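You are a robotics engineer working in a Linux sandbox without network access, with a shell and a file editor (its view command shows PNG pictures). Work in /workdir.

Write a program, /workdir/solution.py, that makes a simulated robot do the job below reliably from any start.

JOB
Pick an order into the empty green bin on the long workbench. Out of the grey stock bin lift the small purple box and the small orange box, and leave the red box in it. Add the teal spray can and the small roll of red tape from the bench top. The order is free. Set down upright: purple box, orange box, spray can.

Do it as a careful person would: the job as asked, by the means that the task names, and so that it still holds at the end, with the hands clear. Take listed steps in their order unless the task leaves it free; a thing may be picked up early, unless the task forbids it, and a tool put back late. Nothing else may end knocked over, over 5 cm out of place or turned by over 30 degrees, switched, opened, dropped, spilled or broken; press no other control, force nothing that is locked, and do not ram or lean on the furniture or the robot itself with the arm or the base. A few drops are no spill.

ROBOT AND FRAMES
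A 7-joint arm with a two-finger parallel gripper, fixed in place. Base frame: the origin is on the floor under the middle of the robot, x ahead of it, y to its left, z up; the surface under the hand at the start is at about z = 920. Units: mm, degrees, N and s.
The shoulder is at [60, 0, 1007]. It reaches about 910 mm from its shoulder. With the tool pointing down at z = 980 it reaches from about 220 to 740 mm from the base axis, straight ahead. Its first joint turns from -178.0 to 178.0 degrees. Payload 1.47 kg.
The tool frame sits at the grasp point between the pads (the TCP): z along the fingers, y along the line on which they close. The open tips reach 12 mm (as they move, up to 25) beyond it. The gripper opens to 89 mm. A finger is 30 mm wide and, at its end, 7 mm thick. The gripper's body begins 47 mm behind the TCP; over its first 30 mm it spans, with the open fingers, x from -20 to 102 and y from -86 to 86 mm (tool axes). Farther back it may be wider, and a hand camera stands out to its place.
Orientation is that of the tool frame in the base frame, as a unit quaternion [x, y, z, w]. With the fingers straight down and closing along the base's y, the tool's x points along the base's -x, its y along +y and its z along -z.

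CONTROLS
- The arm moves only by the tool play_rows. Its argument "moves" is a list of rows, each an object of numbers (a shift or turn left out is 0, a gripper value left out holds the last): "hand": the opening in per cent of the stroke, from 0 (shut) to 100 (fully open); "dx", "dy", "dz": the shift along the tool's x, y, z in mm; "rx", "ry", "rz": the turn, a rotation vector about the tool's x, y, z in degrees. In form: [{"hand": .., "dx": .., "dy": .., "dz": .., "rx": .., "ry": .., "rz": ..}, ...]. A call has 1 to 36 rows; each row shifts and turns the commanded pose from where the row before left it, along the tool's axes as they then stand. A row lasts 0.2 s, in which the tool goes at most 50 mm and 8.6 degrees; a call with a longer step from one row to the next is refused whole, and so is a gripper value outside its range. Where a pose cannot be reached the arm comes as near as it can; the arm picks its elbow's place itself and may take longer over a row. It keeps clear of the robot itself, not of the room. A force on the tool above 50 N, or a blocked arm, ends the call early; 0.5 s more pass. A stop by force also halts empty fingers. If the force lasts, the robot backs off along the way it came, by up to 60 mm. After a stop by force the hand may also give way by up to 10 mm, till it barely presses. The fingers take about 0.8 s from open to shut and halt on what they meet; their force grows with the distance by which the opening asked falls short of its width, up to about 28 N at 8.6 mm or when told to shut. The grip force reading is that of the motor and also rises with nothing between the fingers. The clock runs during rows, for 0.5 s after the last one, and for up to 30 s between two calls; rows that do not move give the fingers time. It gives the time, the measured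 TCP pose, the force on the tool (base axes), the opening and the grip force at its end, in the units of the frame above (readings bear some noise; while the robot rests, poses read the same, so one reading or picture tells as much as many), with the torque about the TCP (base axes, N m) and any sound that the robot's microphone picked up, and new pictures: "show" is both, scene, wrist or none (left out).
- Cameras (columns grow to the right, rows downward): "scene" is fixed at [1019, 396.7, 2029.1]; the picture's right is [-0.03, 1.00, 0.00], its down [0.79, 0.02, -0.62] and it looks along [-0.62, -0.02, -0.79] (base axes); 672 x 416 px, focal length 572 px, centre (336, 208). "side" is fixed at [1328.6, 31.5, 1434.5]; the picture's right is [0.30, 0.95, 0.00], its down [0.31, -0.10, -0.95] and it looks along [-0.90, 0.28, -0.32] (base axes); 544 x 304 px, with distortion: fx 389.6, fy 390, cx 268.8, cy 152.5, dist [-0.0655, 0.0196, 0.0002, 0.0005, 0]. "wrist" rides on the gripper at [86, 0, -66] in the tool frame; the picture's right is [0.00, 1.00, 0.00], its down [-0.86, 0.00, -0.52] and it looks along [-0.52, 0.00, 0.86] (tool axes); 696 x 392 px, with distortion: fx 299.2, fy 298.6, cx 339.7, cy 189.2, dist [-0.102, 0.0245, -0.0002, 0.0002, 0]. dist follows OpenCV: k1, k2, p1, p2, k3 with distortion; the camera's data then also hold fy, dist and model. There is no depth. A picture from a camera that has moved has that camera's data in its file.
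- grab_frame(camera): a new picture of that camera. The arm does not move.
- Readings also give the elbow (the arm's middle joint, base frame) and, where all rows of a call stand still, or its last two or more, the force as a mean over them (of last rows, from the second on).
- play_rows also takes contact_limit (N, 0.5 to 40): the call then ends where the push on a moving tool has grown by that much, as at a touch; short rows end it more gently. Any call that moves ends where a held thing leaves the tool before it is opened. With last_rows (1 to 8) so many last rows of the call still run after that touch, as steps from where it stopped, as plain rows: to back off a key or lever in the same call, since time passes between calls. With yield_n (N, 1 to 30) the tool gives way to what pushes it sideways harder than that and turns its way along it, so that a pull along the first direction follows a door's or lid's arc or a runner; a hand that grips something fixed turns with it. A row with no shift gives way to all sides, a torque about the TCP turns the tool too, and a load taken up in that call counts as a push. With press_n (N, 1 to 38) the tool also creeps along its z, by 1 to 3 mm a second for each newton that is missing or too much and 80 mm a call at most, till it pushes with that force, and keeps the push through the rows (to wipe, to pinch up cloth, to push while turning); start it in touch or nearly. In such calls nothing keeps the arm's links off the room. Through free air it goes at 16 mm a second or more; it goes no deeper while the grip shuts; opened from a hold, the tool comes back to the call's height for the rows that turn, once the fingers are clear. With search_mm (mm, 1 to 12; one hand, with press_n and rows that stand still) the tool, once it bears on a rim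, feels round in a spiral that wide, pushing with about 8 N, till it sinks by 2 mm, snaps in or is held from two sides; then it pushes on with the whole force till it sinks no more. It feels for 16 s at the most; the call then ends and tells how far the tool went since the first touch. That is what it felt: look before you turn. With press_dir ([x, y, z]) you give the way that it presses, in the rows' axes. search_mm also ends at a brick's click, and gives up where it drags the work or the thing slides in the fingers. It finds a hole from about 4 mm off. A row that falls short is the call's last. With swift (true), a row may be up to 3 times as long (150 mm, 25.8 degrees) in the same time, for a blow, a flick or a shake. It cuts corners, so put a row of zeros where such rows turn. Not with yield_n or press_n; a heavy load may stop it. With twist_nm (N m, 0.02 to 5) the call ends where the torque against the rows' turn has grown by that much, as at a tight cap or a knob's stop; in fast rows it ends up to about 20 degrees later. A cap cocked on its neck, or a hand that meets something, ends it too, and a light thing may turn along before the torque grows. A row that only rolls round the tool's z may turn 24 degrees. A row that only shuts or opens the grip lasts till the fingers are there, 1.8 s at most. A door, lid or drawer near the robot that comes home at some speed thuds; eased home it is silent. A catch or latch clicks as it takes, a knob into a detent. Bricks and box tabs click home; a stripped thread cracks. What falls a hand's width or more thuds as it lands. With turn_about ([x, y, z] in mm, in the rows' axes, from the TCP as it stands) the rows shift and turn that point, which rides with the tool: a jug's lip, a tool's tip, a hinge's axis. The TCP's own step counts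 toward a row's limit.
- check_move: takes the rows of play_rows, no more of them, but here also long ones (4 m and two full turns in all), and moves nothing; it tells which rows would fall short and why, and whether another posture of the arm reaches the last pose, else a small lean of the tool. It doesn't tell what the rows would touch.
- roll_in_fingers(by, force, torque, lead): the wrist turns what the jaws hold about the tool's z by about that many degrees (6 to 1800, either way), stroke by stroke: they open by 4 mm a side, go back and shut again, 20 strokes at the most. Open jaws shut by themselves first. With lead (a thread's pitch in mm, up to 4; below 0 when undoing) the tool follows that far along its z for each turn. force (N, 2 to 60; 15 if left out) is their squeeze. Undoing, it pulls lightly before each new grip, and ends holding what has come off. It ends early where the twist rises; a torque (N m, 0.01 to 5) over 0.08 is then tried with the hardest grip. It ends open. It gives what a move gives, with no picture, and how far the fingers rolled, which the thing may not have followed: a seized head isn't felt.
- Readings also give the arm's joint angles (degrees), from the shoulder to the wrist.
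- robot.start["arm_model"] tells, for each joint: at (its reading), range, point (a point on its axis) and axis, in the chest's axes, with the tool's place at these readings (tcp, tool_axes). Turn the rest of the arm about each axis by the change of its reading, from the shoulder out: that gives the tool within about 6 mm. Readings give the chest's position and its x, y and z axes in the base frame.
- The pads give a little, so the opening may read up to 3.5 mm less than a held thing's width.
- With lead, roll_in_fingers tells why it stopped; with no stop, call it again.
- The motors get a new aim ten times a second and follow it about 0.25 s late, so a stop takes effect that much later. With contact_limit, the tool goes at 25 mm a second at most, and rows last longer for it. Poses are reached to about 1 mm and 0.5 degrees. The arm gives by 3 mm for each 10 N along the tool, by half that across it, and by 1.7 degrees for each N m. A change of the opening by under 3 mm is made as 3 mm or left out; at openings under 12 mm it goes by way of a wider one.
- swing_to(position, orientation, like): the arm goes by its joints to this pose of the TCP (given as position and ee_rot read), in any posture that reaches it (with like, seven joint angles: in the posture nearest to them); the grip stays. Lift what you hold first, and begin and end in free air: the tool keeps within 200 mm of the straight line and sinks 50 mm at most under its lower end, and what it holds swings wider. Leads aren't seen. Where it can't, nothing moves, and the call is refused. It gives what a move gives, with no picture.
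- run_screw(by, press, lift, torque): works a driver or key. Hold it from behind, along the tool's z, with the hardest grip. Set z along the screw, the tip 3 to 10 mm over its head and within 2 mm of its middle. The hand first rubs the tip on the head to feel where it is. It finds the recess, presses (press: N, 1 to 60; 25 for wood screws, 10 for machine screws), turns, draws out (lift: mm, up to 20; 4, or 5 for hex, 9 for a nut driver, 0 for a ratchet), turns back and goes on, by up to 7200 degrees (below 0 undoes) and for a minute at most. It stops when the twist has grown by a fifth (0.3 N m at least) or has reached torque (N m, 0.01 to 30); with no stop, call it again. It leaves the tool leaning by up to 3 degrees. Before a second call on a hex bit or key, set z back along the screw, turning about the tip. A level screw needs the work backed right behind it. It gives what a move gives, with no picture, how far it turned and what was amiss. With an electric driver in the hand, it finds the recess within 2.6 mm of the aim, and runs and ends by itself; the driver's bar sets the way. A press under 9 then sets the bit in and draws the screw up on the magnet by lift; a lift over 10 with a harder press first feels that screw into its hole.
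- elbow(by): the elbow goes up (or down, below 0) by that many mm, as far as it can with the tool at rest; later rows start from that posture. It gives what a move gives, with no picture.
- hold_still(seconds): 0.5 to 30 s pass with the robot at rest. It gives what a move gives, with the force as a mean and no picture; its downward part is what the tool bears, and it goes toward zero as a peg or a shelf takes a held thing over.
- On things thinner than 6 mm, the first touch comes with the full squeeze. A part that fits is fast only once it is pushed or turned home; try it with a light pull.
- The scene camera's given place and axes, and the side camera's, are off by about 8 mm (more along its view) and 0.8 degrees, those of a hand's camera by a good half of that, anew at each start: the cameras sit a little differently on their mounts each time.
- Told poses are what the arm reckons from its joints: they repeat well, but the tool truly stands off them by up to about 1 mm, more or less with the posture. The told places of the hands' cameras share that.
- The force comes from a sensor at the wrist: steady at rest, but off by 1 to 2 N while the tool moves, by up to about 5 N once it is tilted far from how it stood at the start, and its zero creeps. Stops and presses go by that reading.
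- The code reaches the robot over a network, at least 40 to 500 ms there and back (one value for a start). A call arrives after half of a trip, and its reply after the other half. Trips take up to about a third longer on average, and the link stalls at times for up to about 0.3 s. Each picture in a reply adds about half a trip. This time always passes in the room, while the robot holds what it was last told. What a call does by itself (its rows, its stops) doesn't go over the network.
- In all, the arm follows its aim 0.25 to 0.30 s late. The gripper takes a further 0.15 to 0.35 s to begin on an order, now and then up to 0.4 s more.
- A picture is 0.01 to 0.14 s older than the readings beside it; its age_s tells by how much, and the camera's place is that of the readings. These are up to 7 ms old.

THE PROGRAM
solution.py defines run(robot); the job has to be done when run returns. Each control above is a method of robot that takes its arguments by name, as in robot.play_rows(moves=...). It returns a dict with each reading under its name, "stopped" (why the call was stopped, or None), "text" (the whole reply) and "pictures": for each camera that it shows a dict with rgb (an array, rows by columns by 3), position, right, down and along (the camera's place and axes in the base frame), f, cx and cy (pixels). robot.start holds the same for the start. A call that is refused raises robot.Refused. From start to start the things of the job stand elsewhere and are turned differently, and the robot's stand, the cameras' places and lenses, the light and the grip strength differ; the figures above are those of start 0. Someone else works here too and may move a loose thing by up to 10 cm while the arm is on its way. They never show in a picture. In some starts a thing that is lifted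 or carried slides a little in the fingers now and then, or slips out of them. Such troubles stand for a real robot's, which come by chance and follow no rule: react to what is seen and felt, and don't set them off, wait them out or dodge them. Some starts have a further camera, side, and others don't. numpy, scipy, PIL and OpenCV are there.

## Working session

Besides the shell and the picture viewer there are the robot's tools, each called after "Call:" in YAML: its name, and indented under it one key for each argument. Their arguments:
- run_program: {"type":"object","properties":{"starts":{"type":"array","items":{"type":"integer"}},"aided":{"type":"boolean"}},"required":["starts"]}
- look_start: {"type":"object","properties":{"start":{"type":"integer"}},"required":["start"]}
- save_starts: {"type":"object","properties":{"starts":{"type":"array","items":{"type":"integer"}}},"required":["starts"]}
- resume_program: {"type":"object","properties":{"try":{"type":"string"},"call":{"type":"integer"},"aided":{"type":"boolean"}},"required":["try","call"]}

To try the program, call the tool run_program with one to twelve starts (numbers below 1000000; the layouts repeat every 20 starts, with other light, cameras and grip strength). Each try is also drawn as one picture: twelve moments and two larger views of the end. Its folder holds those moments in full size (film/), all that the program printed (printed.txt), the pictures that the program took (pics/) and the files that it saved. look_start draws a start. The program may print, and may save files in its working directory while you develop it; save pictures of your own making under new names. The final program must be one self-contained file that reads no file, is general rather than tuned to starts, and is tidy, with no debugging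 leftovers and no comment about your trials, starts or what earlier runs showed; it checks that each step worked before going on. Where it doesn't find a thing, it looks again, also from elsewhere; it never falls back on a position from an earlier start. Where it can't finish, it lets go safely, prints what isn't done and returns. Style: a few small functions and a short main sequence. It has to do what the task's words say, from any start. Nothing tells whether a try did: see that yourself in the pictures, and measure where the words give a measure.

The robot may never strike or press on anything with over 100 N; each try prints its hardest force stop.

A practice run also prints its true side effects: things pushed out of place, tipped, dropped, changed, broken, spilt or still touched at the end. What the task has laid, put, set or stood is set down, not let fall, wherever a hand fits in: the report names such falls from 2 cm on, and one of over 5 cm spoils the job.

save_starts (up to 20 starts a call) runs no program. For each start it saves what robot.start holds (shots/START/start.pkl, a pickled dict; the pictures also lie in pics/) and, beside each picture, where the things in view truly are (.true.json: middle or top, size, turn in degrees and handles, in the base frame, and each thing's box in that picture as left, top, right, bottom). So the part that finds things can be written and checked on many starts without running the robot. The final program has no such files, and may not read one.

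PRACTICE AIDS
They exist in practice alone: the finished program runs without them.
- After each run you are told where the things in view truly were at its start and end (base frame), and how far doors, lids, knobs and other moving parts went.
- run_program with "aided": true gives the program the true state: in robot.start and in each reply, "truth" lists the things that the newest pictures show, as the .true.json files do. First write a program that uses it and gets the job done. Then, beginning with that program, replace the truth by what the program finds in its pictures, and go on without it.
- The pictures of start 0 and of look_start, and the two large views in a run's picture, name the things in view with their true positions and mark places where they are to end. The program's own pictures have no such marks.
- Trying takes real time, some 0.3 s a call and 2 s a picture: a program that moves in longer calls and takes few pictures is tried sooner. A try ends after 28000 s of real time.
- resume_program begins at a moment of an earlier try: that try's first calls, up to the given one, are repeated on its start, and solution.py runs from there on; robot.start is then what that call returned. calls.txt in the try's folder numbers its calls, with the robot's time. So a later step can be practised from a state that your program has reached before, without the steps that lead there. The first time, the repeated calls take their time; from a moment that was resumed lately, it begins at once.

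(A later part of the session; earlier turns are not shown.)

Call:
run_program:
  starts: [288,296,297,298,299,300,301,303,304,305,307,308]

```text
start 288: the program ran to its end; ended at 376 s after 247 calls; force stops 0; side effects: none; picture: runs/053_start288/film.png
truly, at the start (base frame, mm): rivets box middle [170.0, 566.0, 965.0], turned -135.0 degrees; green parts bin top [468.0, 427.0, 923.0], turned 50.0 degrees; wall anchors box middle [71.0, 665.0, 965.0], turned -135.0 degrees; starting fluid spray can middle [734.0, 371.0, 1020.0], turned 57.0 degrees; electrical tape roll middle [175.0, 367.0, 929.0], turned 122.0 degrees; parts bin middle [468.0, 427.0, 980.0], turned 50.0 degrees; parts bin middle [148.0, 643.0, 980.0], turned -135.0 degrees
truly, at the end (base frame, mm): rivets box middle [392.0, 446.0, 965.0], turned -130.0 degrees; green parts bin top [468.0, 427.0, 923.0], turned 50.0 degrees; wall anchors box middle [498.0, 355.0, 965.0], turned -131.0 degrees; starting fluid spray can middle [499.0, 464.0, 1023.0], turned 76.0 degrees; electrical tape roll middle [452.0, 410.0, 932.0], turned 100.0 degrees; parts bin middle [468.0, 427.0, 980.0], turned 50.0 degrees; duct tape roll middle [423.0, 776.0, 1211.0], turned -45.0 degrees; marking spray can middle [746.0, 505.0, 1020.0], turned 39.0 degrees; friction tape roll middle [455.0, 809.0, 1211.0], turned -45.0 degrees
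spray can: it slipped out of the hand

start 296: the program ran to its end; ended at 325 s after 222 calls; force stops 0; side effects: none; picture: runs/053_start296/film.png
truly, at the start (base frame, mm): rivets box middle [134.0, 460.0, 965.0], turned -135.0 degrees; green parts bin top [389.0, 219.0, 923.0], turned -135.0 degrees; wall anchors box middle [35.0, 559.0, 965.0], turned -135.0 degrees; starting fluid spray can middle [530.0, 354.0, 1020.0], turned 55.0 degrees; electrical tape roll middle [152.0, 235.0, 929.0], turned 45.0 degrees; parts bin middle [113.0, 537.0, 980.0], turned -135.0 degrees; roofing nails box middle [148.0, 573.0, 965.0], turned -135.0 degrees
truly, at the end (base frame, mm): rivets box middle [313.0, 244.0, 965.0], turned -135.0 degrees; green parts bin top [389.0, 219.0, 923.0], turned -135.0 degrees; wall anchors box middle [411.0, 145.0, 965.0], turned -135.0 degrees; starting fluid spray can middle [422.0, 254.0, 1023.0], turned 48.0 degrees; electrical tape roll middle [369.0, 201.0, 932.0], turned 6.0 degrees; parts bin middle [389.0, 219.0, 980.0], turned -135.0 degrees

start 297: the program ran to its end; ended at 314 s after 214 calls; force stops 0; side effects: none; picture: runs/053_start297/film.png
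truly, at the start (base frame, mm): rivets box middle [99.0, 566.0, 965.0], turned -135.0 degrees; green parts bin top [279.0, 349.0, 923.0], turned -46.0 degrees; wall anchors box middle [0.0, 665.0, 965.0], turned -135.0 degrees; starting fluid spray can middle [419.0, 545.0, 1020.0], turned -161.0 degrees; electrical tape roll middle [37.0, 423.0, 929.0], turned -126.0 degrees; parts bin middle [279.0, 349.0, 980.0], turned -46.0 degrees
truly, at the end (base frame, mm): rivets box middle [353.0, 396.0, 965.0], turned -137.0 degrees; green parts bin top [279.0, 349.0, 923.0], turned -46.0 degrees; wall anchors box middle [229.0, 281.0, 965.0], turned -137.0 degrees; starting fluid spray can middle [246.0, 383.0, 1023.0], turned -158.0 degrees; electrical tape roll middle [296.0, 332.0, 932.0], turned -137.0 degrees; parts bin middle [279.0, 349.0, 980.0], turned -46.0 degrees

start 298: the program ran to its end; ended at 377 s after 245 calls; force stops 0; side effects: none; picture: runs/053_start298/film.png
truly, at the start (base frame, mm): rivets box middle [134.0, 530.0, 965.0], turned -135.0 degrees; green parts bin top [392.0, 262.0, 923.0], turned 154.0 degrees; wall anchors box middle [35.0, 629.0, 965.0], turned -135.0 degrees; starting fluid spray can middle [632.0, 423.0, 1020.0], turned 133.0 degrees; electrical tape roll middle [195.0, 396.0, 929.0], turned -168.0 degrees; parts bin middle [392.0, 262.0, 980.0], turned 154.0 degrees
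truly, at the end (base frame, mm): rivets box middle [330.0, 216.0, 965.0], turned 154.0 degrees; green parts bin top [392.0, 262.0, 923.0], turned 154.0 degrees; wall anchors box middle [390.0, 342.0, 965.0], turned 154.0 degrees; starting fluid spray can middle [437.0, 240.0, 1023.0], turned 133.0 degrees; electrical tape roll middle [368.0, 276.0, 932.0], turned 87.0 degrees; parts bin middle [392.0, 262.0, 980.0], turned 154.0 degrees
tape: it slipped out of the hand

start 299: the program ran to its end; ended at 303 s after 205 calls; force stops 0; side effects: none; picture: runs/053_start299/film.png
truly, at the start (base frame, mm): rivets box middle [134.0, 601.0, 965.0], turned -135.0 degrees; green parts bin top [349.0, 377.0, 923.0], turned -40.0 degrees; wall anchors box middle [35.0, 700.0, 965.0], turned -135.0 degrees; starting fluid spray can middle [633.0, 472.0, 1020.0], turned 50.0 degrees; electrical tape roll middle [244.0, 494.0, 929.0], turned 136.0 degrees; parts bin middle [349.0, 377.0, 980.0], turned -40.0 degrees
truly, at the end (base frame, mm): rivets box middle [275.0, 349.0, 965.0], turned -40.0 degrees; green parts bin top [349.0, 377.0, 923.0], turned -40.0 degrees; wall anchors box middle [393.0, 460.0, 965.0], turned -129.0 degrees; starting fluid spray can middle [388.0, 349.0, 1023.0], turned 62.0 degrees; electrical tape roll middle [328.0, 399.0, 932.0], turned 153.0 degrees; parts bin middle [349.0, 377.0, 980.0], turned -40.0 degrees

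start 300: the program ran to its end; ended at 416 s after 239 calls; force stops 0; side effects: none; picture: runs/053_start300/film.png
truly, at the start (base frame, mm): rivets box middle [134.0, 601.0, 965.0], turned -135.0 degrees; green parts bin top [340.0, 282.0, 923.0], turned -124.0 degrees; wall anchors box middle [35.0, 700.0, 965.0], turned -135.0 degrees; starting fluid spray can middle [555.0, 486.0, 1020.0], turned 88.0 degrees; electrical tape roll middle [307.0, 575.0, 929.0], turned -69.0 degrees; parts bin middle [113.0, 679.0, 980.0], turned -135.0 degrees; roofing nails box middle [148.0, 714.0, 965.0], turned -135.0 degrees
truly, at the end (base frame, mm): rivets box middle [261.0, 291.0, 965.0], turned -124.0 degrees; green parts bin top [340.0, 282.0, 923.0], turned -124.0 degrees; wall anchors box middle [379.0, 216.0, 965.0], turned -123.0 degrees; starting fluid spray can middle [366.0, 321.0, 1023.0], turned 87.0 degrees; electrical tape roll middle [325.0, 261.0, 932.0], turned -23.0 degrees; parts bin middle [340.0, 282.0, 980.0], turned -124.0 degrees
spray can: it slid in the fingers

start 301: the program ran to its end; ended at 375 s after 198 calls; force stops 0; side effects: none; picture: runs/053_start301/film.png
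truly, at the start (base frame, mm): rivets box middle [170.0, 495.0, 965.0], turned -135.0 degrees; green parts bin top [428.0, 355.0, 923.0], turned -136.0 degrees; wall anchors box middle [71.0, 594.0, 965.0], turned -135.0 degrees; starting fluid spray can middle [590.0, 424.0, 1020.0], turned 26.0 degrees; electrical tape roll middle [49.0, 431.0, 929.0], turned -32.0 degrees; parts bin middle [148.0, 573.0, 980.0], turned -135.0 degrees; roofing nails box middle [184.0, 608.0, 965.0], turned -135.0 degrees
truly, at the end (base frame, mm): rivets box middle [355.0, 382.0, 965.0], turned -136.0 degrees; green parts bin top [428.0, 355.0, 923.0], turned -136.0 degrees; wall anchors box middle [453.0, 280.0, 965.0], turned -137.0 degrees; starting fluid spray can middle [464.0, 388.0, 1023.0], turned 30.0 degrees; electrical tape roll middle [411.0, 337.0, 932.0], turned -170.0 degrees; parts bin middle [428.0, 355.0, 980.0], turned -136.0 degrees; duct tape roll middle [423.0, 706.0, 1211.0], turned -45.0 degrees; friction tape roll middle [455.0, 738.0, 1211.0], turned -45.0 degrees; marking spray can middle [746.0, 434.0, 1020.0], turned 39.0 degrees

start 303: the program ran to its end; ended at 317 s after 217 calls; force stops 0; side effects: none; picture: runs/053_start303/film.png
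truly, at the start (base frame, mm): rivets box middle [134.0, 601.0, 965.0], turned -135.0 degrees; green parts bin top [389.0, 361.0, 923.0], turned -135.0 degrees; wall anchors box middle [35.0, 700.0, 965.0], turned -135.0 degrees; starting fluid spray can middle [431.0, 533.0, 1020.0], turned -129.0 degrees; electrical tape roll middle [150.0, 424.0, 929.0], turned 56.0 degrees; parts bin middle [113.0, 679.0, 980.0], turned -135.0 degrees
truly, at the end (base frame, mm): rivets box middle [315.0, 384.0, 965.0], turned -135.0 degrees; green parts bin top [389.0, 361.0, 923.0], turned -135.0 degrees; wall anchors box middle [412.0, 286.0, 965.0], turned -135.0 degrees; starting fluid spray can middle [422.0, 392.0, 1023.0], turned -139.0 degrees; electrical tape roll middle [373.0, 344.0, 932.0], turned 54.0 degrees; parts bin middle [389.0, 361.0, 980.0], turned -135.0 degrees

start 304: the program ran to its end; ended at 476 s after 317 calls; force stops 0; side effects: none; picture: runs/053_start304/film.png
truly, at the start (base frame, mm): rivets box middle [99.0, 566.0, 965.0], turned -135.0 degrees; green parts bin top [353.0, 260.0, 923.0], turned -40.0 degrees; wall anchors box middle [0.0, 665.0, 965.0], turned -135.0 degrees; starting fluid spray can middle [432.0, 504.0, 1020.0], turned 130.0 degrees; electrical tape roll middle [-12.0, 474.0, 929.0], turned 29.0 degrees; parts bin middle [78.0, 643.0, 980.0], turned -135.0 degrees; roofing nails box middle [113.0, 679.0, 965.0], turned -135.0 degrees
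truly, at the end (base frame, mm): rivets box middle [370.0, 338.0, 965.0], turned 140.0 degrees; green parts bin top [353.0, 260.0, 923.0], turned -40.0 degrees; wall anchors box middle [281.0, 231.0, 965.0], turned 141.0 degrees; starting fluid spray can middle [390.0, 229.0, 1023.0], turned 110.0 degrees; electrical tape roll middle [331.0, 278.0, 932.0], turned -175.0 degrees; parts bin middle [353.0, 260.0, 980.0], turned -40.0 degrees
tape: it slipped out of the hand
tape: it slid in the fingers
spray can: it slipped out of the hand

start 305: the program ran to its end; ended at 443 s after 245 calls; force stops 0; side effects: none; picture: runs/053_start305/film.png
truly, at the start (base frame, mm): rivets box middle [420.0, 230.0, 965.0], turned 180.0 degrees; green parts bin top [371.0, -269.0, 923.0], turned -179.0 degrees; wall anchors box middle [420.0, 370.0, 965.0], turned 180.0 degrees; starting fluid spray can middle [640.0, -55.0, 1020.0], turned -141.0 degrees; electrical tape roll middle [282.0, 83.0, 929.0], turned -138.0 degrees; parts bin middle [371.0, -269.0, 980.0], turned -179.0 degrees; flat file middle [609.0, -436.0, 930.0], turned -90.0 degrees; spirit level middle [527.0, -501.0, 946.0], turned -86.0 degrees; marking spray can middle [784.0, -221.0, 1020.0], turned -6.0 degrees; lubricant spray can middle [790.0, -313.0, 1020.0], turned -128.0 degrees; degreaser spray can middle [785.0, -398.0, 1020.0], turned -121.0 degrees
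truly, at the end (base frame, mm): rivets box middle [335.0, -201.0, 965.0], turned -179.0 degrees; green parts bin top [371.0, -269.0, 923.0], turned -179.0 degrees; wall anchors box middle [336.0, -341.0, 965.0], turned -179.0 degrees; starting fluid spray can middle [418.0, -269.0, 1023.0], turned -149.0 degrees; electrical tape roll middle [348.0, -270.0, 932.0], turned 157.0 degrees; parts bin middle [371.0, -269.0, 980.0], turned -179.0 degrees
orange box: it slipped out of the hand

start 307: the program ran to its end; ended at 346 s after 211 calls; force stops 0; side effects: none; picture: runs/053_start307/film.png
truly, at the start (base frame, mm): rivets box middle [134.0, 601.0, 965.0], turned -135.0 degrees; green parts bin top [406.0, 262.0, 923.0], turned 44.0 degrees; wall anchors box middle [35.0, 700.0, 965.0], turned -135.0 degrees; starting fluid spray can middle [574.0, 472.0, 1020.0], turned 54.0 degrees; electrical tape roll middle [312.0, 530.0, 929.0], turned 36.0 degrees; parts bin middle [406.0, 262.0, 980.0], turned 44.0 degrees; parts bin middle [113.0, 679.0, 980.0], turned -135.0 degrees
truly, at the end (base frame, mm): rivets box middle [332.0, 288.0, 965.0], turned -136.0 degrees; green parts bin top [406.0, 262.0, 923.0], turned 44.0 degrees; wall anchors box middle [430.0, 186.0, 965.0], turned -135.0 degrees; starting fluid spray can middle [441.0, 295.0, 1023.0], turned 55.0 degrees; electrical tape roll middle [387.0, 243.0, 932.0], turned 15.0 degrees; parts bin middle [406.0, 262.0, 980.0], turned 44.0 degrees

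start 308: the program ran to its end; ended at 326 s after 217 calls; force stops 0; side effects: none; picture: runs/053_start308/film.png
truly, at the start (base frame, mm): rivets box middle [170.0, 566.0, 965.0], turned -135.0 degrees; green parts bin top [468.0, 427.0, 923.0], turned 50.0 degrees; wall anchors box middle [71.0, 665.0, 965.0], turned -135.0 degrees; starting fluid spray can middle [734.0, 371.0, 1020.0], turned 57.0 degrees; electrical tape roll middle [175.0, 367.0, 929.0], turned 122.0 degrees; parts bin middle [148.0, 643.0, 980.0], turned -135.0 degrees; roofing nails box middle [184.0, 679.0, 965.0], turned -135.0 degrees
truly, at the end (base frame, mm): rivets box middle [391.0, 445.0, 965.0], turned -131.0 degrees; green parts bin top [468.0, 427.0, 923.0], turned 50.0 degrees; wall anchors box middle [498.0, 354.0, 965.0], turned -131.0 degrees; starting fluid spray can middle [501.0, 462.0, 1023.0], turned 78.0 degrees; electrical tape roll middle [449.0, 407.0, 932.0], turned 105.0 degrees; parts bin middle [468.0, 427.0, 980.0], turned 50.0 degrees; duct tape roll middle [423.0, 776.0, 1211.0], turned -45.0 degrees; marking spray can middle [746.0, 505.0, 1020.0], turned 39.0 degrees; friction tape roll middle [455.0, 809.0, 1211.0], turned -45.0 degrees
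```

View /workdir/runs/053_start304/film.png

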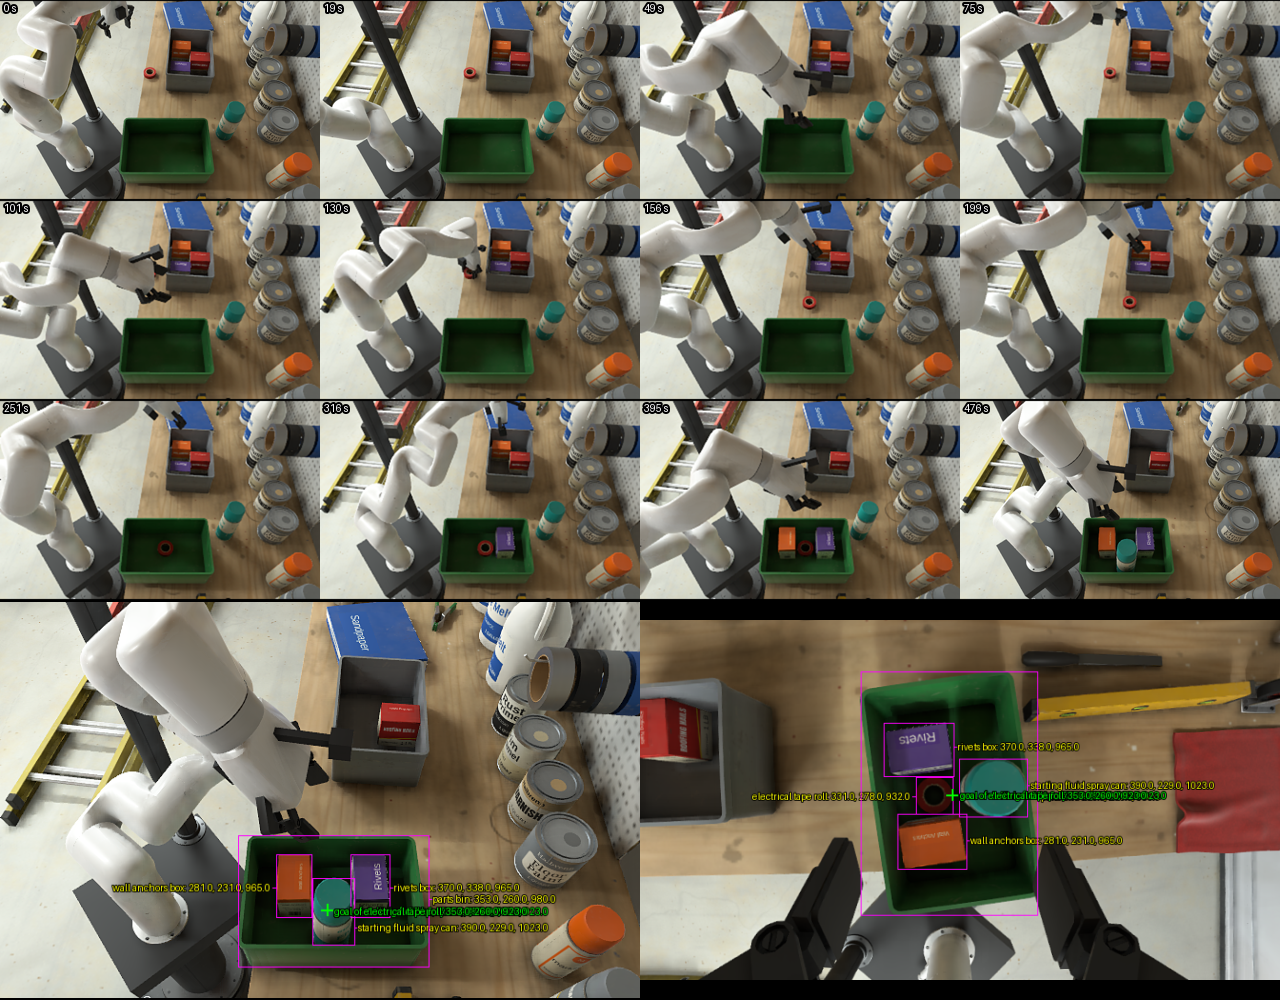

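Call:
run_program:
  starts: [309,310,311,312,313,314,315,346,362,319,382,323]

```text
start 309: the program ran to its end; ended at 341 s after 215 calls; force stops 0; side effects: none; picture: runs/054_start309/film.png
truly, at the start (base frame, mm): rivets box middle [134.0, 460.0, 965.0], turned -135.0 degrees; green parts bin top [368.0, 185.0, 923.0], turned 49.0 degrees; wall anchors box middle [35.0, 559.0, 965.0], turned -135.0 degrees; starting fluid spray can middle [549.0, 270.0, 1020.0], turned -40.0 degrees; electrical tape roll middle [278.0, 394.0, 929.0], turned -113.0 degrees; parts bin middle [368.0, 185.0, 980.0], turned 49.0 degrees; flat file middle [739.0, 123.0, 930.0], turned -45.0 degrees; spirit level middle [726.0, 19.0, 946.0], turned -41.0 degrees
truly, at the end (base frame, mm): rivets box middle [291.0, 205.0, 965.0], turned -131.0 degrees; green parts bin top [368.0, 185.0, 923.0], turned 49.0 degrees; wall anchors box middle [397.0, 112.0, 965.0], turned -131.0 degrees; starting fluid spray can middle [399.0, 220.0, 1023.0], turned -35.0 degrees; electrical tape roll middle [350.0, 164.0, 932.0], turned -71.0 degrees; parts bin middle [368.0, 185.0, 980.0], turned 49.0 degrees

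start 310: the program ran to its end; ended at 404 s after 217 calls; force stops 0; side effects: none; picture: runs/054_start310/film.png
truly, at the start (base frame, mm): rivets box middle [99.0, 495.0, 965.0], turned -135.0 degrees; green parts bin top [381.0, 234.0, 923.0], turned 149.0 degrees; wall anchors box middle [0.0, 594.0, 965.0], turned -135.0 degrees; starting fluid spray can middle [466.0, 489.0, 1020.0], turned -24.0 degrees; electrical tape roll middle [-4.0, 420.0, 929.0], turned 139.0 degrees; parts bin middle [78.0, 573.0, 980.0], turned -135.0 degrees; roofing nails box middle [113.0, 608.0, 965.0], turned -135.0 degrees; parts bin middle [381.0, 234.0, 980.0], turned 149.0 degrees; duct tape roll middle [352.0, 706.0, 1211.0], turned -45.0 degrees; friction tape roll middle [385.0, 738.0, 1211.0], turned -45.0 degrees
truly, at the end (base frame, mm): rivets box middle [315.0, 193.0, 965.0], turned 148.0 degrees; green parts bin top [381.0, 234.0, 923.0], turned 149.0 degrees; wall anchors box middle [388.0, 313.0, 965.0], turned 148.0 degrees; starting fluid spray can middle [423.0, 209.0, 1023.0], turned -46.0 degrees; electrical tape roll middle [359.0, 249.0, 932.0], turned -50.0 degrees; parts bin middle [381.0, 234.0, 980.0], turned 149.0 degrees

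start 311: the program ran to its end; ended at 404 s after 214 calls; force stops 0; side effects: none; picture: runs/054_start311/film.png
truly, at the start (base frame, mm): rivets box middle [99.0, 566.0, 965.0], turned -135.0 degrees; green parts bin top [406.0, 158.0, 923.0], turned -137.0 degrees; wall anchors box middle [0.0, 665.0, 965.0], turned -135.0 degrees; starting fluid spray can middle [462.0, 491.0, 1020.0], turned -5.0 degrees; electrical tape roll middle [105.0, 397.0, 929.0], turned 173.0 degrees; parts bin middle [78.0, 643.0, 980.0], turned -135.0 degrees; roofing nails box middle [113.0, 679.0, 965.0], turned -135.0 degrees
truly, at the end (base frame, mm): rivets box middle [333.0, 186.0, 965.0], turned -137.0 degrees; green parts bin top [406.0, 159.0, 923.0], turned -137.0 degrees; wall anchors box middle [427.0, 83.0, 965.0], turned -137.0 degrees; starting fluid spray can middle [440.0, 188.0, 1023.0], turned -28.0 degrees; electrical tape roll middle [387.0, 140.0, 932.0], turned 133.0 degrees; parts bin middle [406.0, 159.0, 980.0], turned -137.0 degrees

start 312: the program ran to its end; ended at 462 s after 242 calls; force stops 0; side effects: none; picture: runs/054_start312/film.png
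truly, at the start (base frame, mm): rivets box middle [134.0, 530.0, 965.0], turned -135.0 degrees; green parts bin top [389.0, 290.0, 923.0], turned -135.0 degrees; wall anchors box middle [35.0, 629.0, 965.0], turned -135.0 degrees; starting fluid spray can middle [461.0, 516.0, 1020.0], turned 8.0 degrees; electrical tape roll middle [140.0, 363.0, 929.0], turned 60.0 degrees; parts bin middle [113.0, 608.0, 980.0], turned -135.0 degrees; roofing nails box middle [148.0, 643.0, 965.0], turned -135.0 degrees
truly, at the end (base frame, mm): rivets box middle [315.0, 316.0, 965.0], turned -135.0 degrees; green parts bin top [389.0, 290.0, 923.0], turned -135.0 degrees; wall anchors box middle [413.0, 217.0, 965.0], turned -135.0 degrees; starting fluid spray can middle [423.0, 324.0, 1023.0], turned 1.0 degrees; electrical tape roll middle [370.0, 272.0, 932.0], turned 52.0 degrees; parts bin middle [389.0, 290.0, 980.0], turned -135.0 degrees
orange box: it slipped out of the hand

start 313: the program ran to its end; ended at 326 s after 198 calls; force stops 0; side effects: none; picture: runs/054_start313/film.png
truly, at the start (base frame, mm): rivets box middle [170.0, 495.0, 965.0], turned -135.0 degrees; green parts bin top [483.0, 95.0, 923.0], turned 53.0 degrees; wall anchors box middle [71.0, 594.0, 965.0], turned -135.0 degrees; starting fluid spray can middle [453.0, 486.0, 1020.0], turned 157.0 degrees; electrical tape roll middle [303.0, 402.0, 929.0], turned 51.0 degrees; parts bin middle [148.0, 573.0, 980.0], turned -135.0 degrees; roofing nails box middle [184.0, 608.0, 965.0], turned -135.0 degrees; duct tape roll middle [423.0, 706.0, 1211.0], turned -45.0 degrees
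truly, at the end (base frame, mm): rivets box middle [405.0, 110.0, 965.0], turned -127.0 degrees; green parts bin top [483.0, 95.0, 923.0], turned 53.0 degrees; wall anchors box middle [518.0, 25.0, 965.0], turned -127.0 degrees; starting fluid spray can middle [511.0, 133.0, 1023.0], turned 129.0 degrees; electrical tape roll middle [468.0, 75.0, 932.0], turned 64.0 degrees; parts bin middle [483.0, 95.0, 980.0], turned 53.0 degrees

start 314: the program ran to its end; ended at 435 s after 244 calls; force stops 0; side effects: none; picture: runs/054_start314/film.png
truly, at the start (base frame, mm): rivets box middle [99.0, 495.0, 965.0], turned -135.0 degrees; green parts bin top [334.0, 275.0, 923.0], turned -61.0 degrees; wall anchors box middle [0.0, 594.0, 965.0], turned -135.0 degrees; starting fluid spray can middle [663.0, 301.0, 1020.0], turned -119.0 degrees; electrical tape roll middle [84.0, 316.0, 929.0], turned -35.0 degrees; parts bin middle [78.0, 573.0, 980.0], turned -135.0 degrees; roofing nails box middle [113.0, 608.0, 965.0], turned -135.0 degrees; parts bin middle [334.0, 275.0, 980.0], turned -61.0 degrees
truly, at the end (base frame, mm): rivets box middle [293.0, 210.0, 965.0], turned -61.0 degrees; green parts bin top [334.0, 275.0, 923.0], turned -61.0 degrees; wall anchors box middle [413.0, 280.0, 965.0], turned 119.0 degrees; starting fluid spray can middle [311.0, 315.0, 1023.0], turned -94.0 degrees; electrical tape roll middle [348.0, 255.0, 932.0], turned -65.0 degrees; parts bin middle [334.0, 275.0, 980.0], turned -61.0 degrees
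purple box: it slid in the fingers

start 315: the program ran to its end; ended at 449 s after 272 calls; force stops 0; side effects: none; picture: runs/054_start315/film.png
truly, at the start (base frame, mm): rivets box middle [205.0, 460.0, 965.0], turned -135.0 degrees; green parts bin top [489.0, 266.0, 923.0], turned 120.0 degrees; wall anchors box middle [106.0, 559.0, 965.0], turned -135.0 degrees; starting fluid spray can middle [720.0, 461.0, 1020.0], turned 68.0 degrees; electrical tape roll middle [206.0, 275.0, 929.0], turned 162.0 degrees; parts bin middle [489.0, 266.0, 980.0], turned 120.0 degrees
truly, at the end (base frame, mm): rivets box middle [410.0, 266.0, 965.0], turned -62.0 degrees; green parts bin top [489.0, 266.0, 923.0], turned 120.0 degrees; wall anchors box middle [533.0, 335.0, 965.0], turned 120.0 degrees; starting fluid spray can middle [514.0, 226.0, 1023.0], turned 71.0 degrees; electrical tape roll middle [478.0, 288.0, 932.0], turned 90.0 degrees; parts bin middle [489.0, 266.0, 980.0], turned 120.0 degrees; duct tape roll middle [458.0, 670.0, 1211.0], turned -45.0 degrees; marking spray can middle [782.0, 399.0, 1020.0], turned 39.0 degrees
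spray can: it slid in the fingers
spray can: it slid in the fingers

start 346: the program ran to its end; ended at 328 s after 218 calls; force stops 0; side effects: none; picture: runs/054_start346/film.png
truly, at the start (base frame, mm): rivets box middle [170.0, 495.0, 965.0], turned -135.0 degrees; green parts bin top [378.0, 169.0, 923.0], turned -133.0 degrees; wall anchors box middle [71.0, 594.0, 965.0], turned -135.0 degrees; starting fluid spray can middle [778.0, 549.0, 1020.0], turned -85.0 degrees; electrical tape roll middle [296.0, 419.0, 929.0], turned 173.0 degrees; parts bin middle [378.0, 169.0, 980.0], turned -133.0 degrees
truly, at the end (base frame, mm): rivets box middle [302.0, 191.0, 965.0], turned -133.0 degrees; green parts bin top [378.0, 169.0, 923.0], turned -133.0 degrees; wall anchors box middle [405.0, 94.0, 965.0], turned -133.0 degrees; starting fluid spray can middle [413.0, 206.0, 1023.0], turned -53.0 degrees; electrical tape roll middle [359.0, 149.0, 932.0], turned -158.0 degrees; parts bin middle [378.0, 169.0, 980.0], turned -133.0 degrees

start 362: the program ran to its end; ended at 608 s after 386 calls; force stops 0; side effects: none; picture: runs/054_start362/film.png
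truly, at the start (base frame, mm): rivets box middle [99.0, 495.0, 965.0], turned -135.0 degrees; green parts bin top [435.0, 94.0, 923.0], turned 40.0 degrees; wall anchors box middle [0.0, 594.0, 965.0], turned -135.0 degrees; starting fluid spray can middle [660.0, 561.0, 953.0], turned 148.0 degrees; electrical tape roll middle [163.0, 349.0, 929.0], turned -123.0 degrees; parts bin middle [78.0, 573.0, 980.0], turned -135.0 degrees; roofing nails box middle [113.0, 608.0, 965.0], turned -135.0 degrees
truly, at the end (base frame, mm): rivets box middle [364.0, 123.0, 965.0], turned -140.0 degrees; green parts bin top [435.0, 94.0, 923.0], turned 40.0 degrees; wall anchors box middle [453.0, 16.0, 965.0], turned -140.0 degrees; starting fluid spray can middle [473.0, 124.0, 1023.0], turned 124.0 degrees; electrical tape roll middle [416.0, 75.0, 932.0], turned 179.0 degrees; parts bin middle [435.0, 94.0, 980.0], turned 40.0 degrees
spray can: it slid in the fingers
spray can: it slipped out of the hand
spray can: it slipped out of the hand

start 319: the program ran to its end; ended at 398 s after 227 calls; force stops 0; side effects: none; picture: runs/054_start319/film.png
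truly, at the start (base frame, mm): rivets box middle [134.0, 601.0, 965.0], turned -135.0 degrees; green parts bin top [349.0, 377.0, 923.0], turned -40.0 degrees; wall anchors box middle [35.0, 700.0, 965.0], turned -135.0 degrees; starting fluid spray can middle [633.0, 472.0, 1020.0], turned 50.0 degrees; electrical tape roll middle [244.0, 494.0, 929.0], turned 136.0 degrees; parts bin middle [349.0, 377.0, 980.0], turned -40.0 degrees; parts bin middle [113.0, 679.0, 980.0], turned -135.0 degrees; roofing nails box middle [148.0, 714.0, 965.0], turned -135.0 degrees
truly, at the end (base frame, mm): rivets box middle [277.0, 347.0, 965.0], turned -40.0 degrees; green parts bin top [349.0, 377.0, 923.0], turned -40.0 degrees; wall anchors box middle [393.0, 458.0, 965.0], turned -129.0 degrees; starting fluid spray can middle [386.0, 345.0, 1023.0], turned 63.0 degrees; electrical tape roll middle [333.0, 393.0, 932.0], turned 85.0 degrees; parts bin middle [349.0, 377.0, 980.0], turned -40.0 degrees
tape: the grip missed

start 382: the program ran to its end; ended at 445 s after 290 calls; force stops 0; side effects: none; picture: runs/054_start382/film.png
truly, at the start (base frame, mm): rivets box middle [99.0, 495.0, 965.0], turned -135.0 degrees; green parts bin top [435.0, 94.0, 923.0], turned 40.0 degrees; wall anchors box middle [0.0, 594.0, 965.0], turned -135.0 degrees; starting fluid spray can middle [659.0, 561.0, 953.0], turned 148.0 degrees; electrical tape roll middle [163.0, 349.0, 929.0], turned -123.0 degrees; parts bin middle [78.0, 573.0, 980.0], turned -135.0 degrees; roofing nails box middle [113.0, 608.0, 965.0], turned -135.0 degrees; duct tape roll middle [352.0, 706.0, 1211.0], turned -45.0 degrees
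truly, at the end (base frame, mm): rivets box middle [364.0, 123.0, 965.0], turned -140.0 degrees; green parts bin top [435.0, 94.0, 923.0], turned 40.0 degrees; wall anchors box middle [454.0, 16.0, 965.0], turned -141.0 degrees; starting fluid spray can middle [471.0, 124.0, 1023.0], turned 102.0 degrees; electrical tape roll middle [416.0, 75.0, 932.0], turned -135.0 degrees; parts bin middle [435.0, 94.0, 980.0], turned 40.0 degrees
tape: it is no longer there

start 323: the program ran to its end; ended at 291 s after 199 calls; force stops 0; side effects: none; picture: runs/054_start323/film.png
truly, at the start (base frame, mm): rivets box middle [134.0, 601.0, 965.0], turned -135.0 degrees; green parts bin top [389.0, 361.0, 923.0], turned -135.0 degrees; wall anchors box middle [35.0, 700.0, 965.0], turned -135.0 degrees; starting fluid spray can middle [431.0, 533.0, 1020.0], turned -129.0 degrees; electrical tape roll middle [150.0, 424.0, 929.0], turned 56.0 degrees; parts bin middle [389.0, 361.0, 980.0], turned -135.0 degrees; parts bin middle [113.0, 679.0, 980.0], turned -135.0 degrees; roofing nails box middle [148.0, 714.0, 965.0], turned -135.0 degrees
truly, at the end (base frame, mm): rivets box middle [316.0, 384.0, 965.0], turned -135.0 degrees; green parts bin top [389.0, 361.0, 923.0], turned -135.0 degrees; wall anchors box middle [416.0, 287.0, 965.0], turned -135.0 degrees; starting fluid spray can middle [423.0, 391.0, 1023.0], turned -143.0 degrees; electrical tape roll middle [372.0, 341.0, 932.0], turned 53.0 degrees; parts bin middle [389.0, 361.0, 980.0], turned -135.0 degrees
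```

```bash
cd /workdir; cmp solution.py sol_053.py && cmp solution.py runs/054_start323/solution.py && echo same; grep -H . runs/05[34]_*/printed.txt
```

```text
same
runs/053_start288/printed.txt:spray can: it slipped out of the hand
runs/053_start298/printed.txt:tape: it slipped out of the hand
runs/053_start300/printed.txt:spray can: it slid in the fingers
runs/053_start304/printed.txt:tape: it slipped out of the hand
runs/053_start304/printed.txt:tape: it slid in the fingers
runs/053_start304/printed.txt:spray can: it slipped out of the hand
runs/053_start305/printed.txt:orange box: it slipped out of the hand
runs/054_start312/printed.txt:orange box: it slipped out of the hand
runs/054_start314/printed.txt:purple box: it slid in the fingers
runs/054_start315/printed.txt:spray can: it slid in the fingers
runs/054_start315/printed.txt:spray can: it slid in the fingers
runs/054_start319/printed.txt:tape: the grip missed
runs/054_start362/printed.txt:spray can: it slid in the fingers
runs/054_start362/printed.txt:spray can: it slipped out of the hand
runs/054_start362/printed.txt:spray can: it slipped out of the hand
runs/054_start382/printed.txt:tape: it is no longer there
```

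View /workdir/runs/054_start362/film.png

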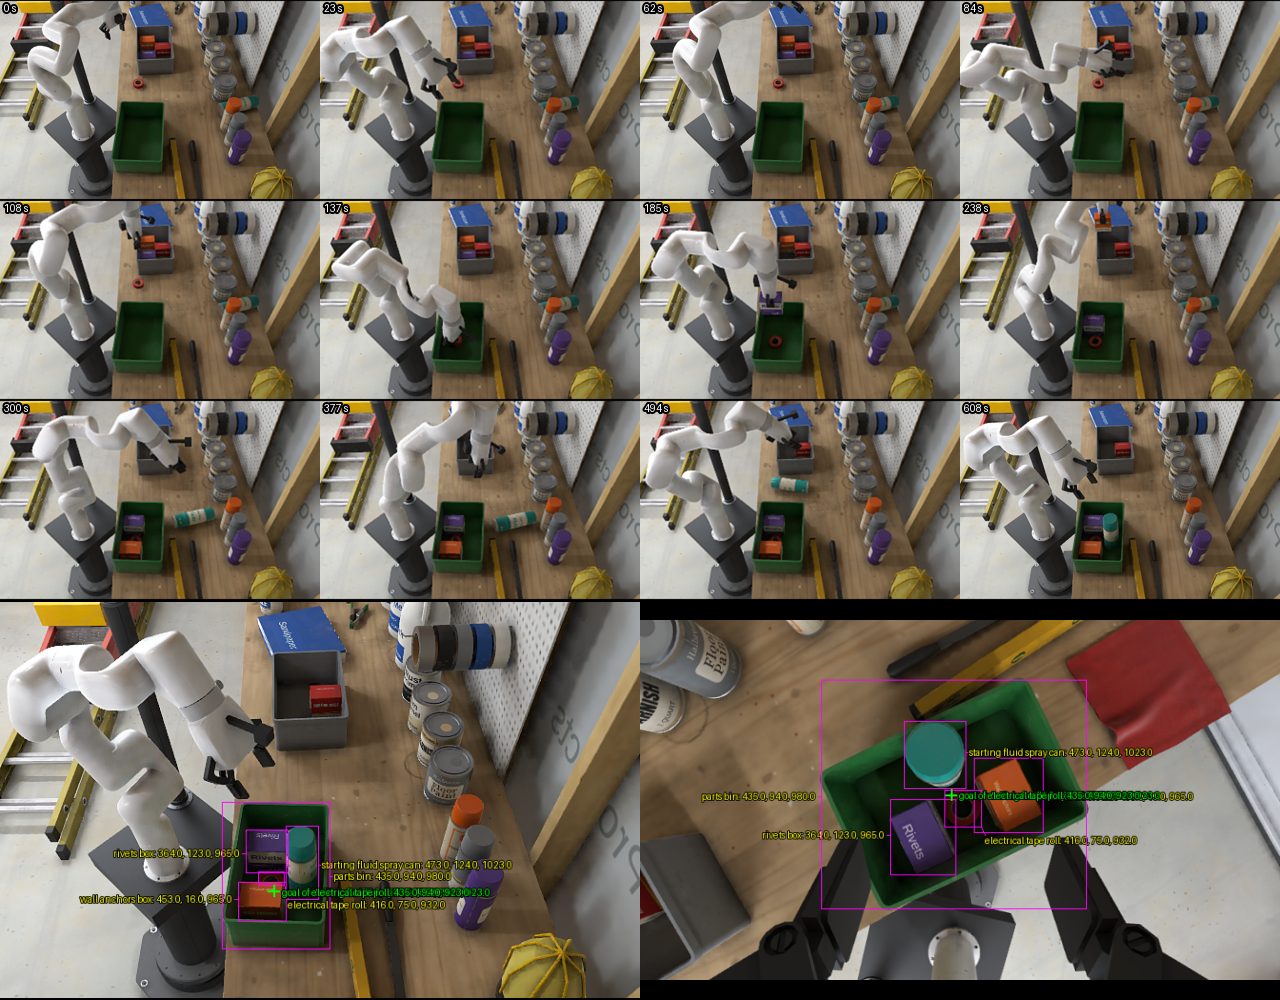

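View /workdir/runs/054_start382/film.png

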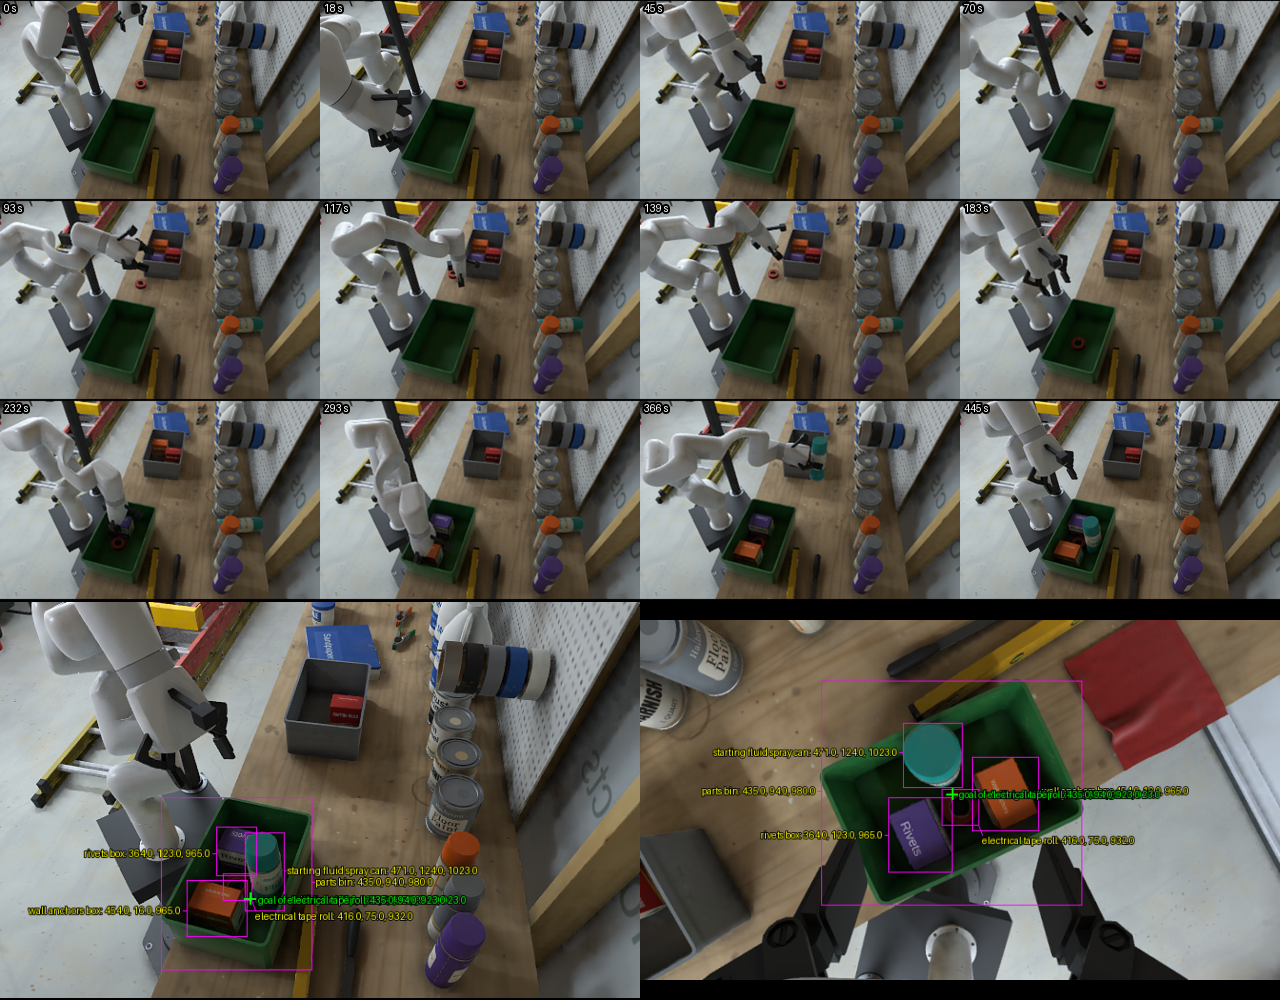

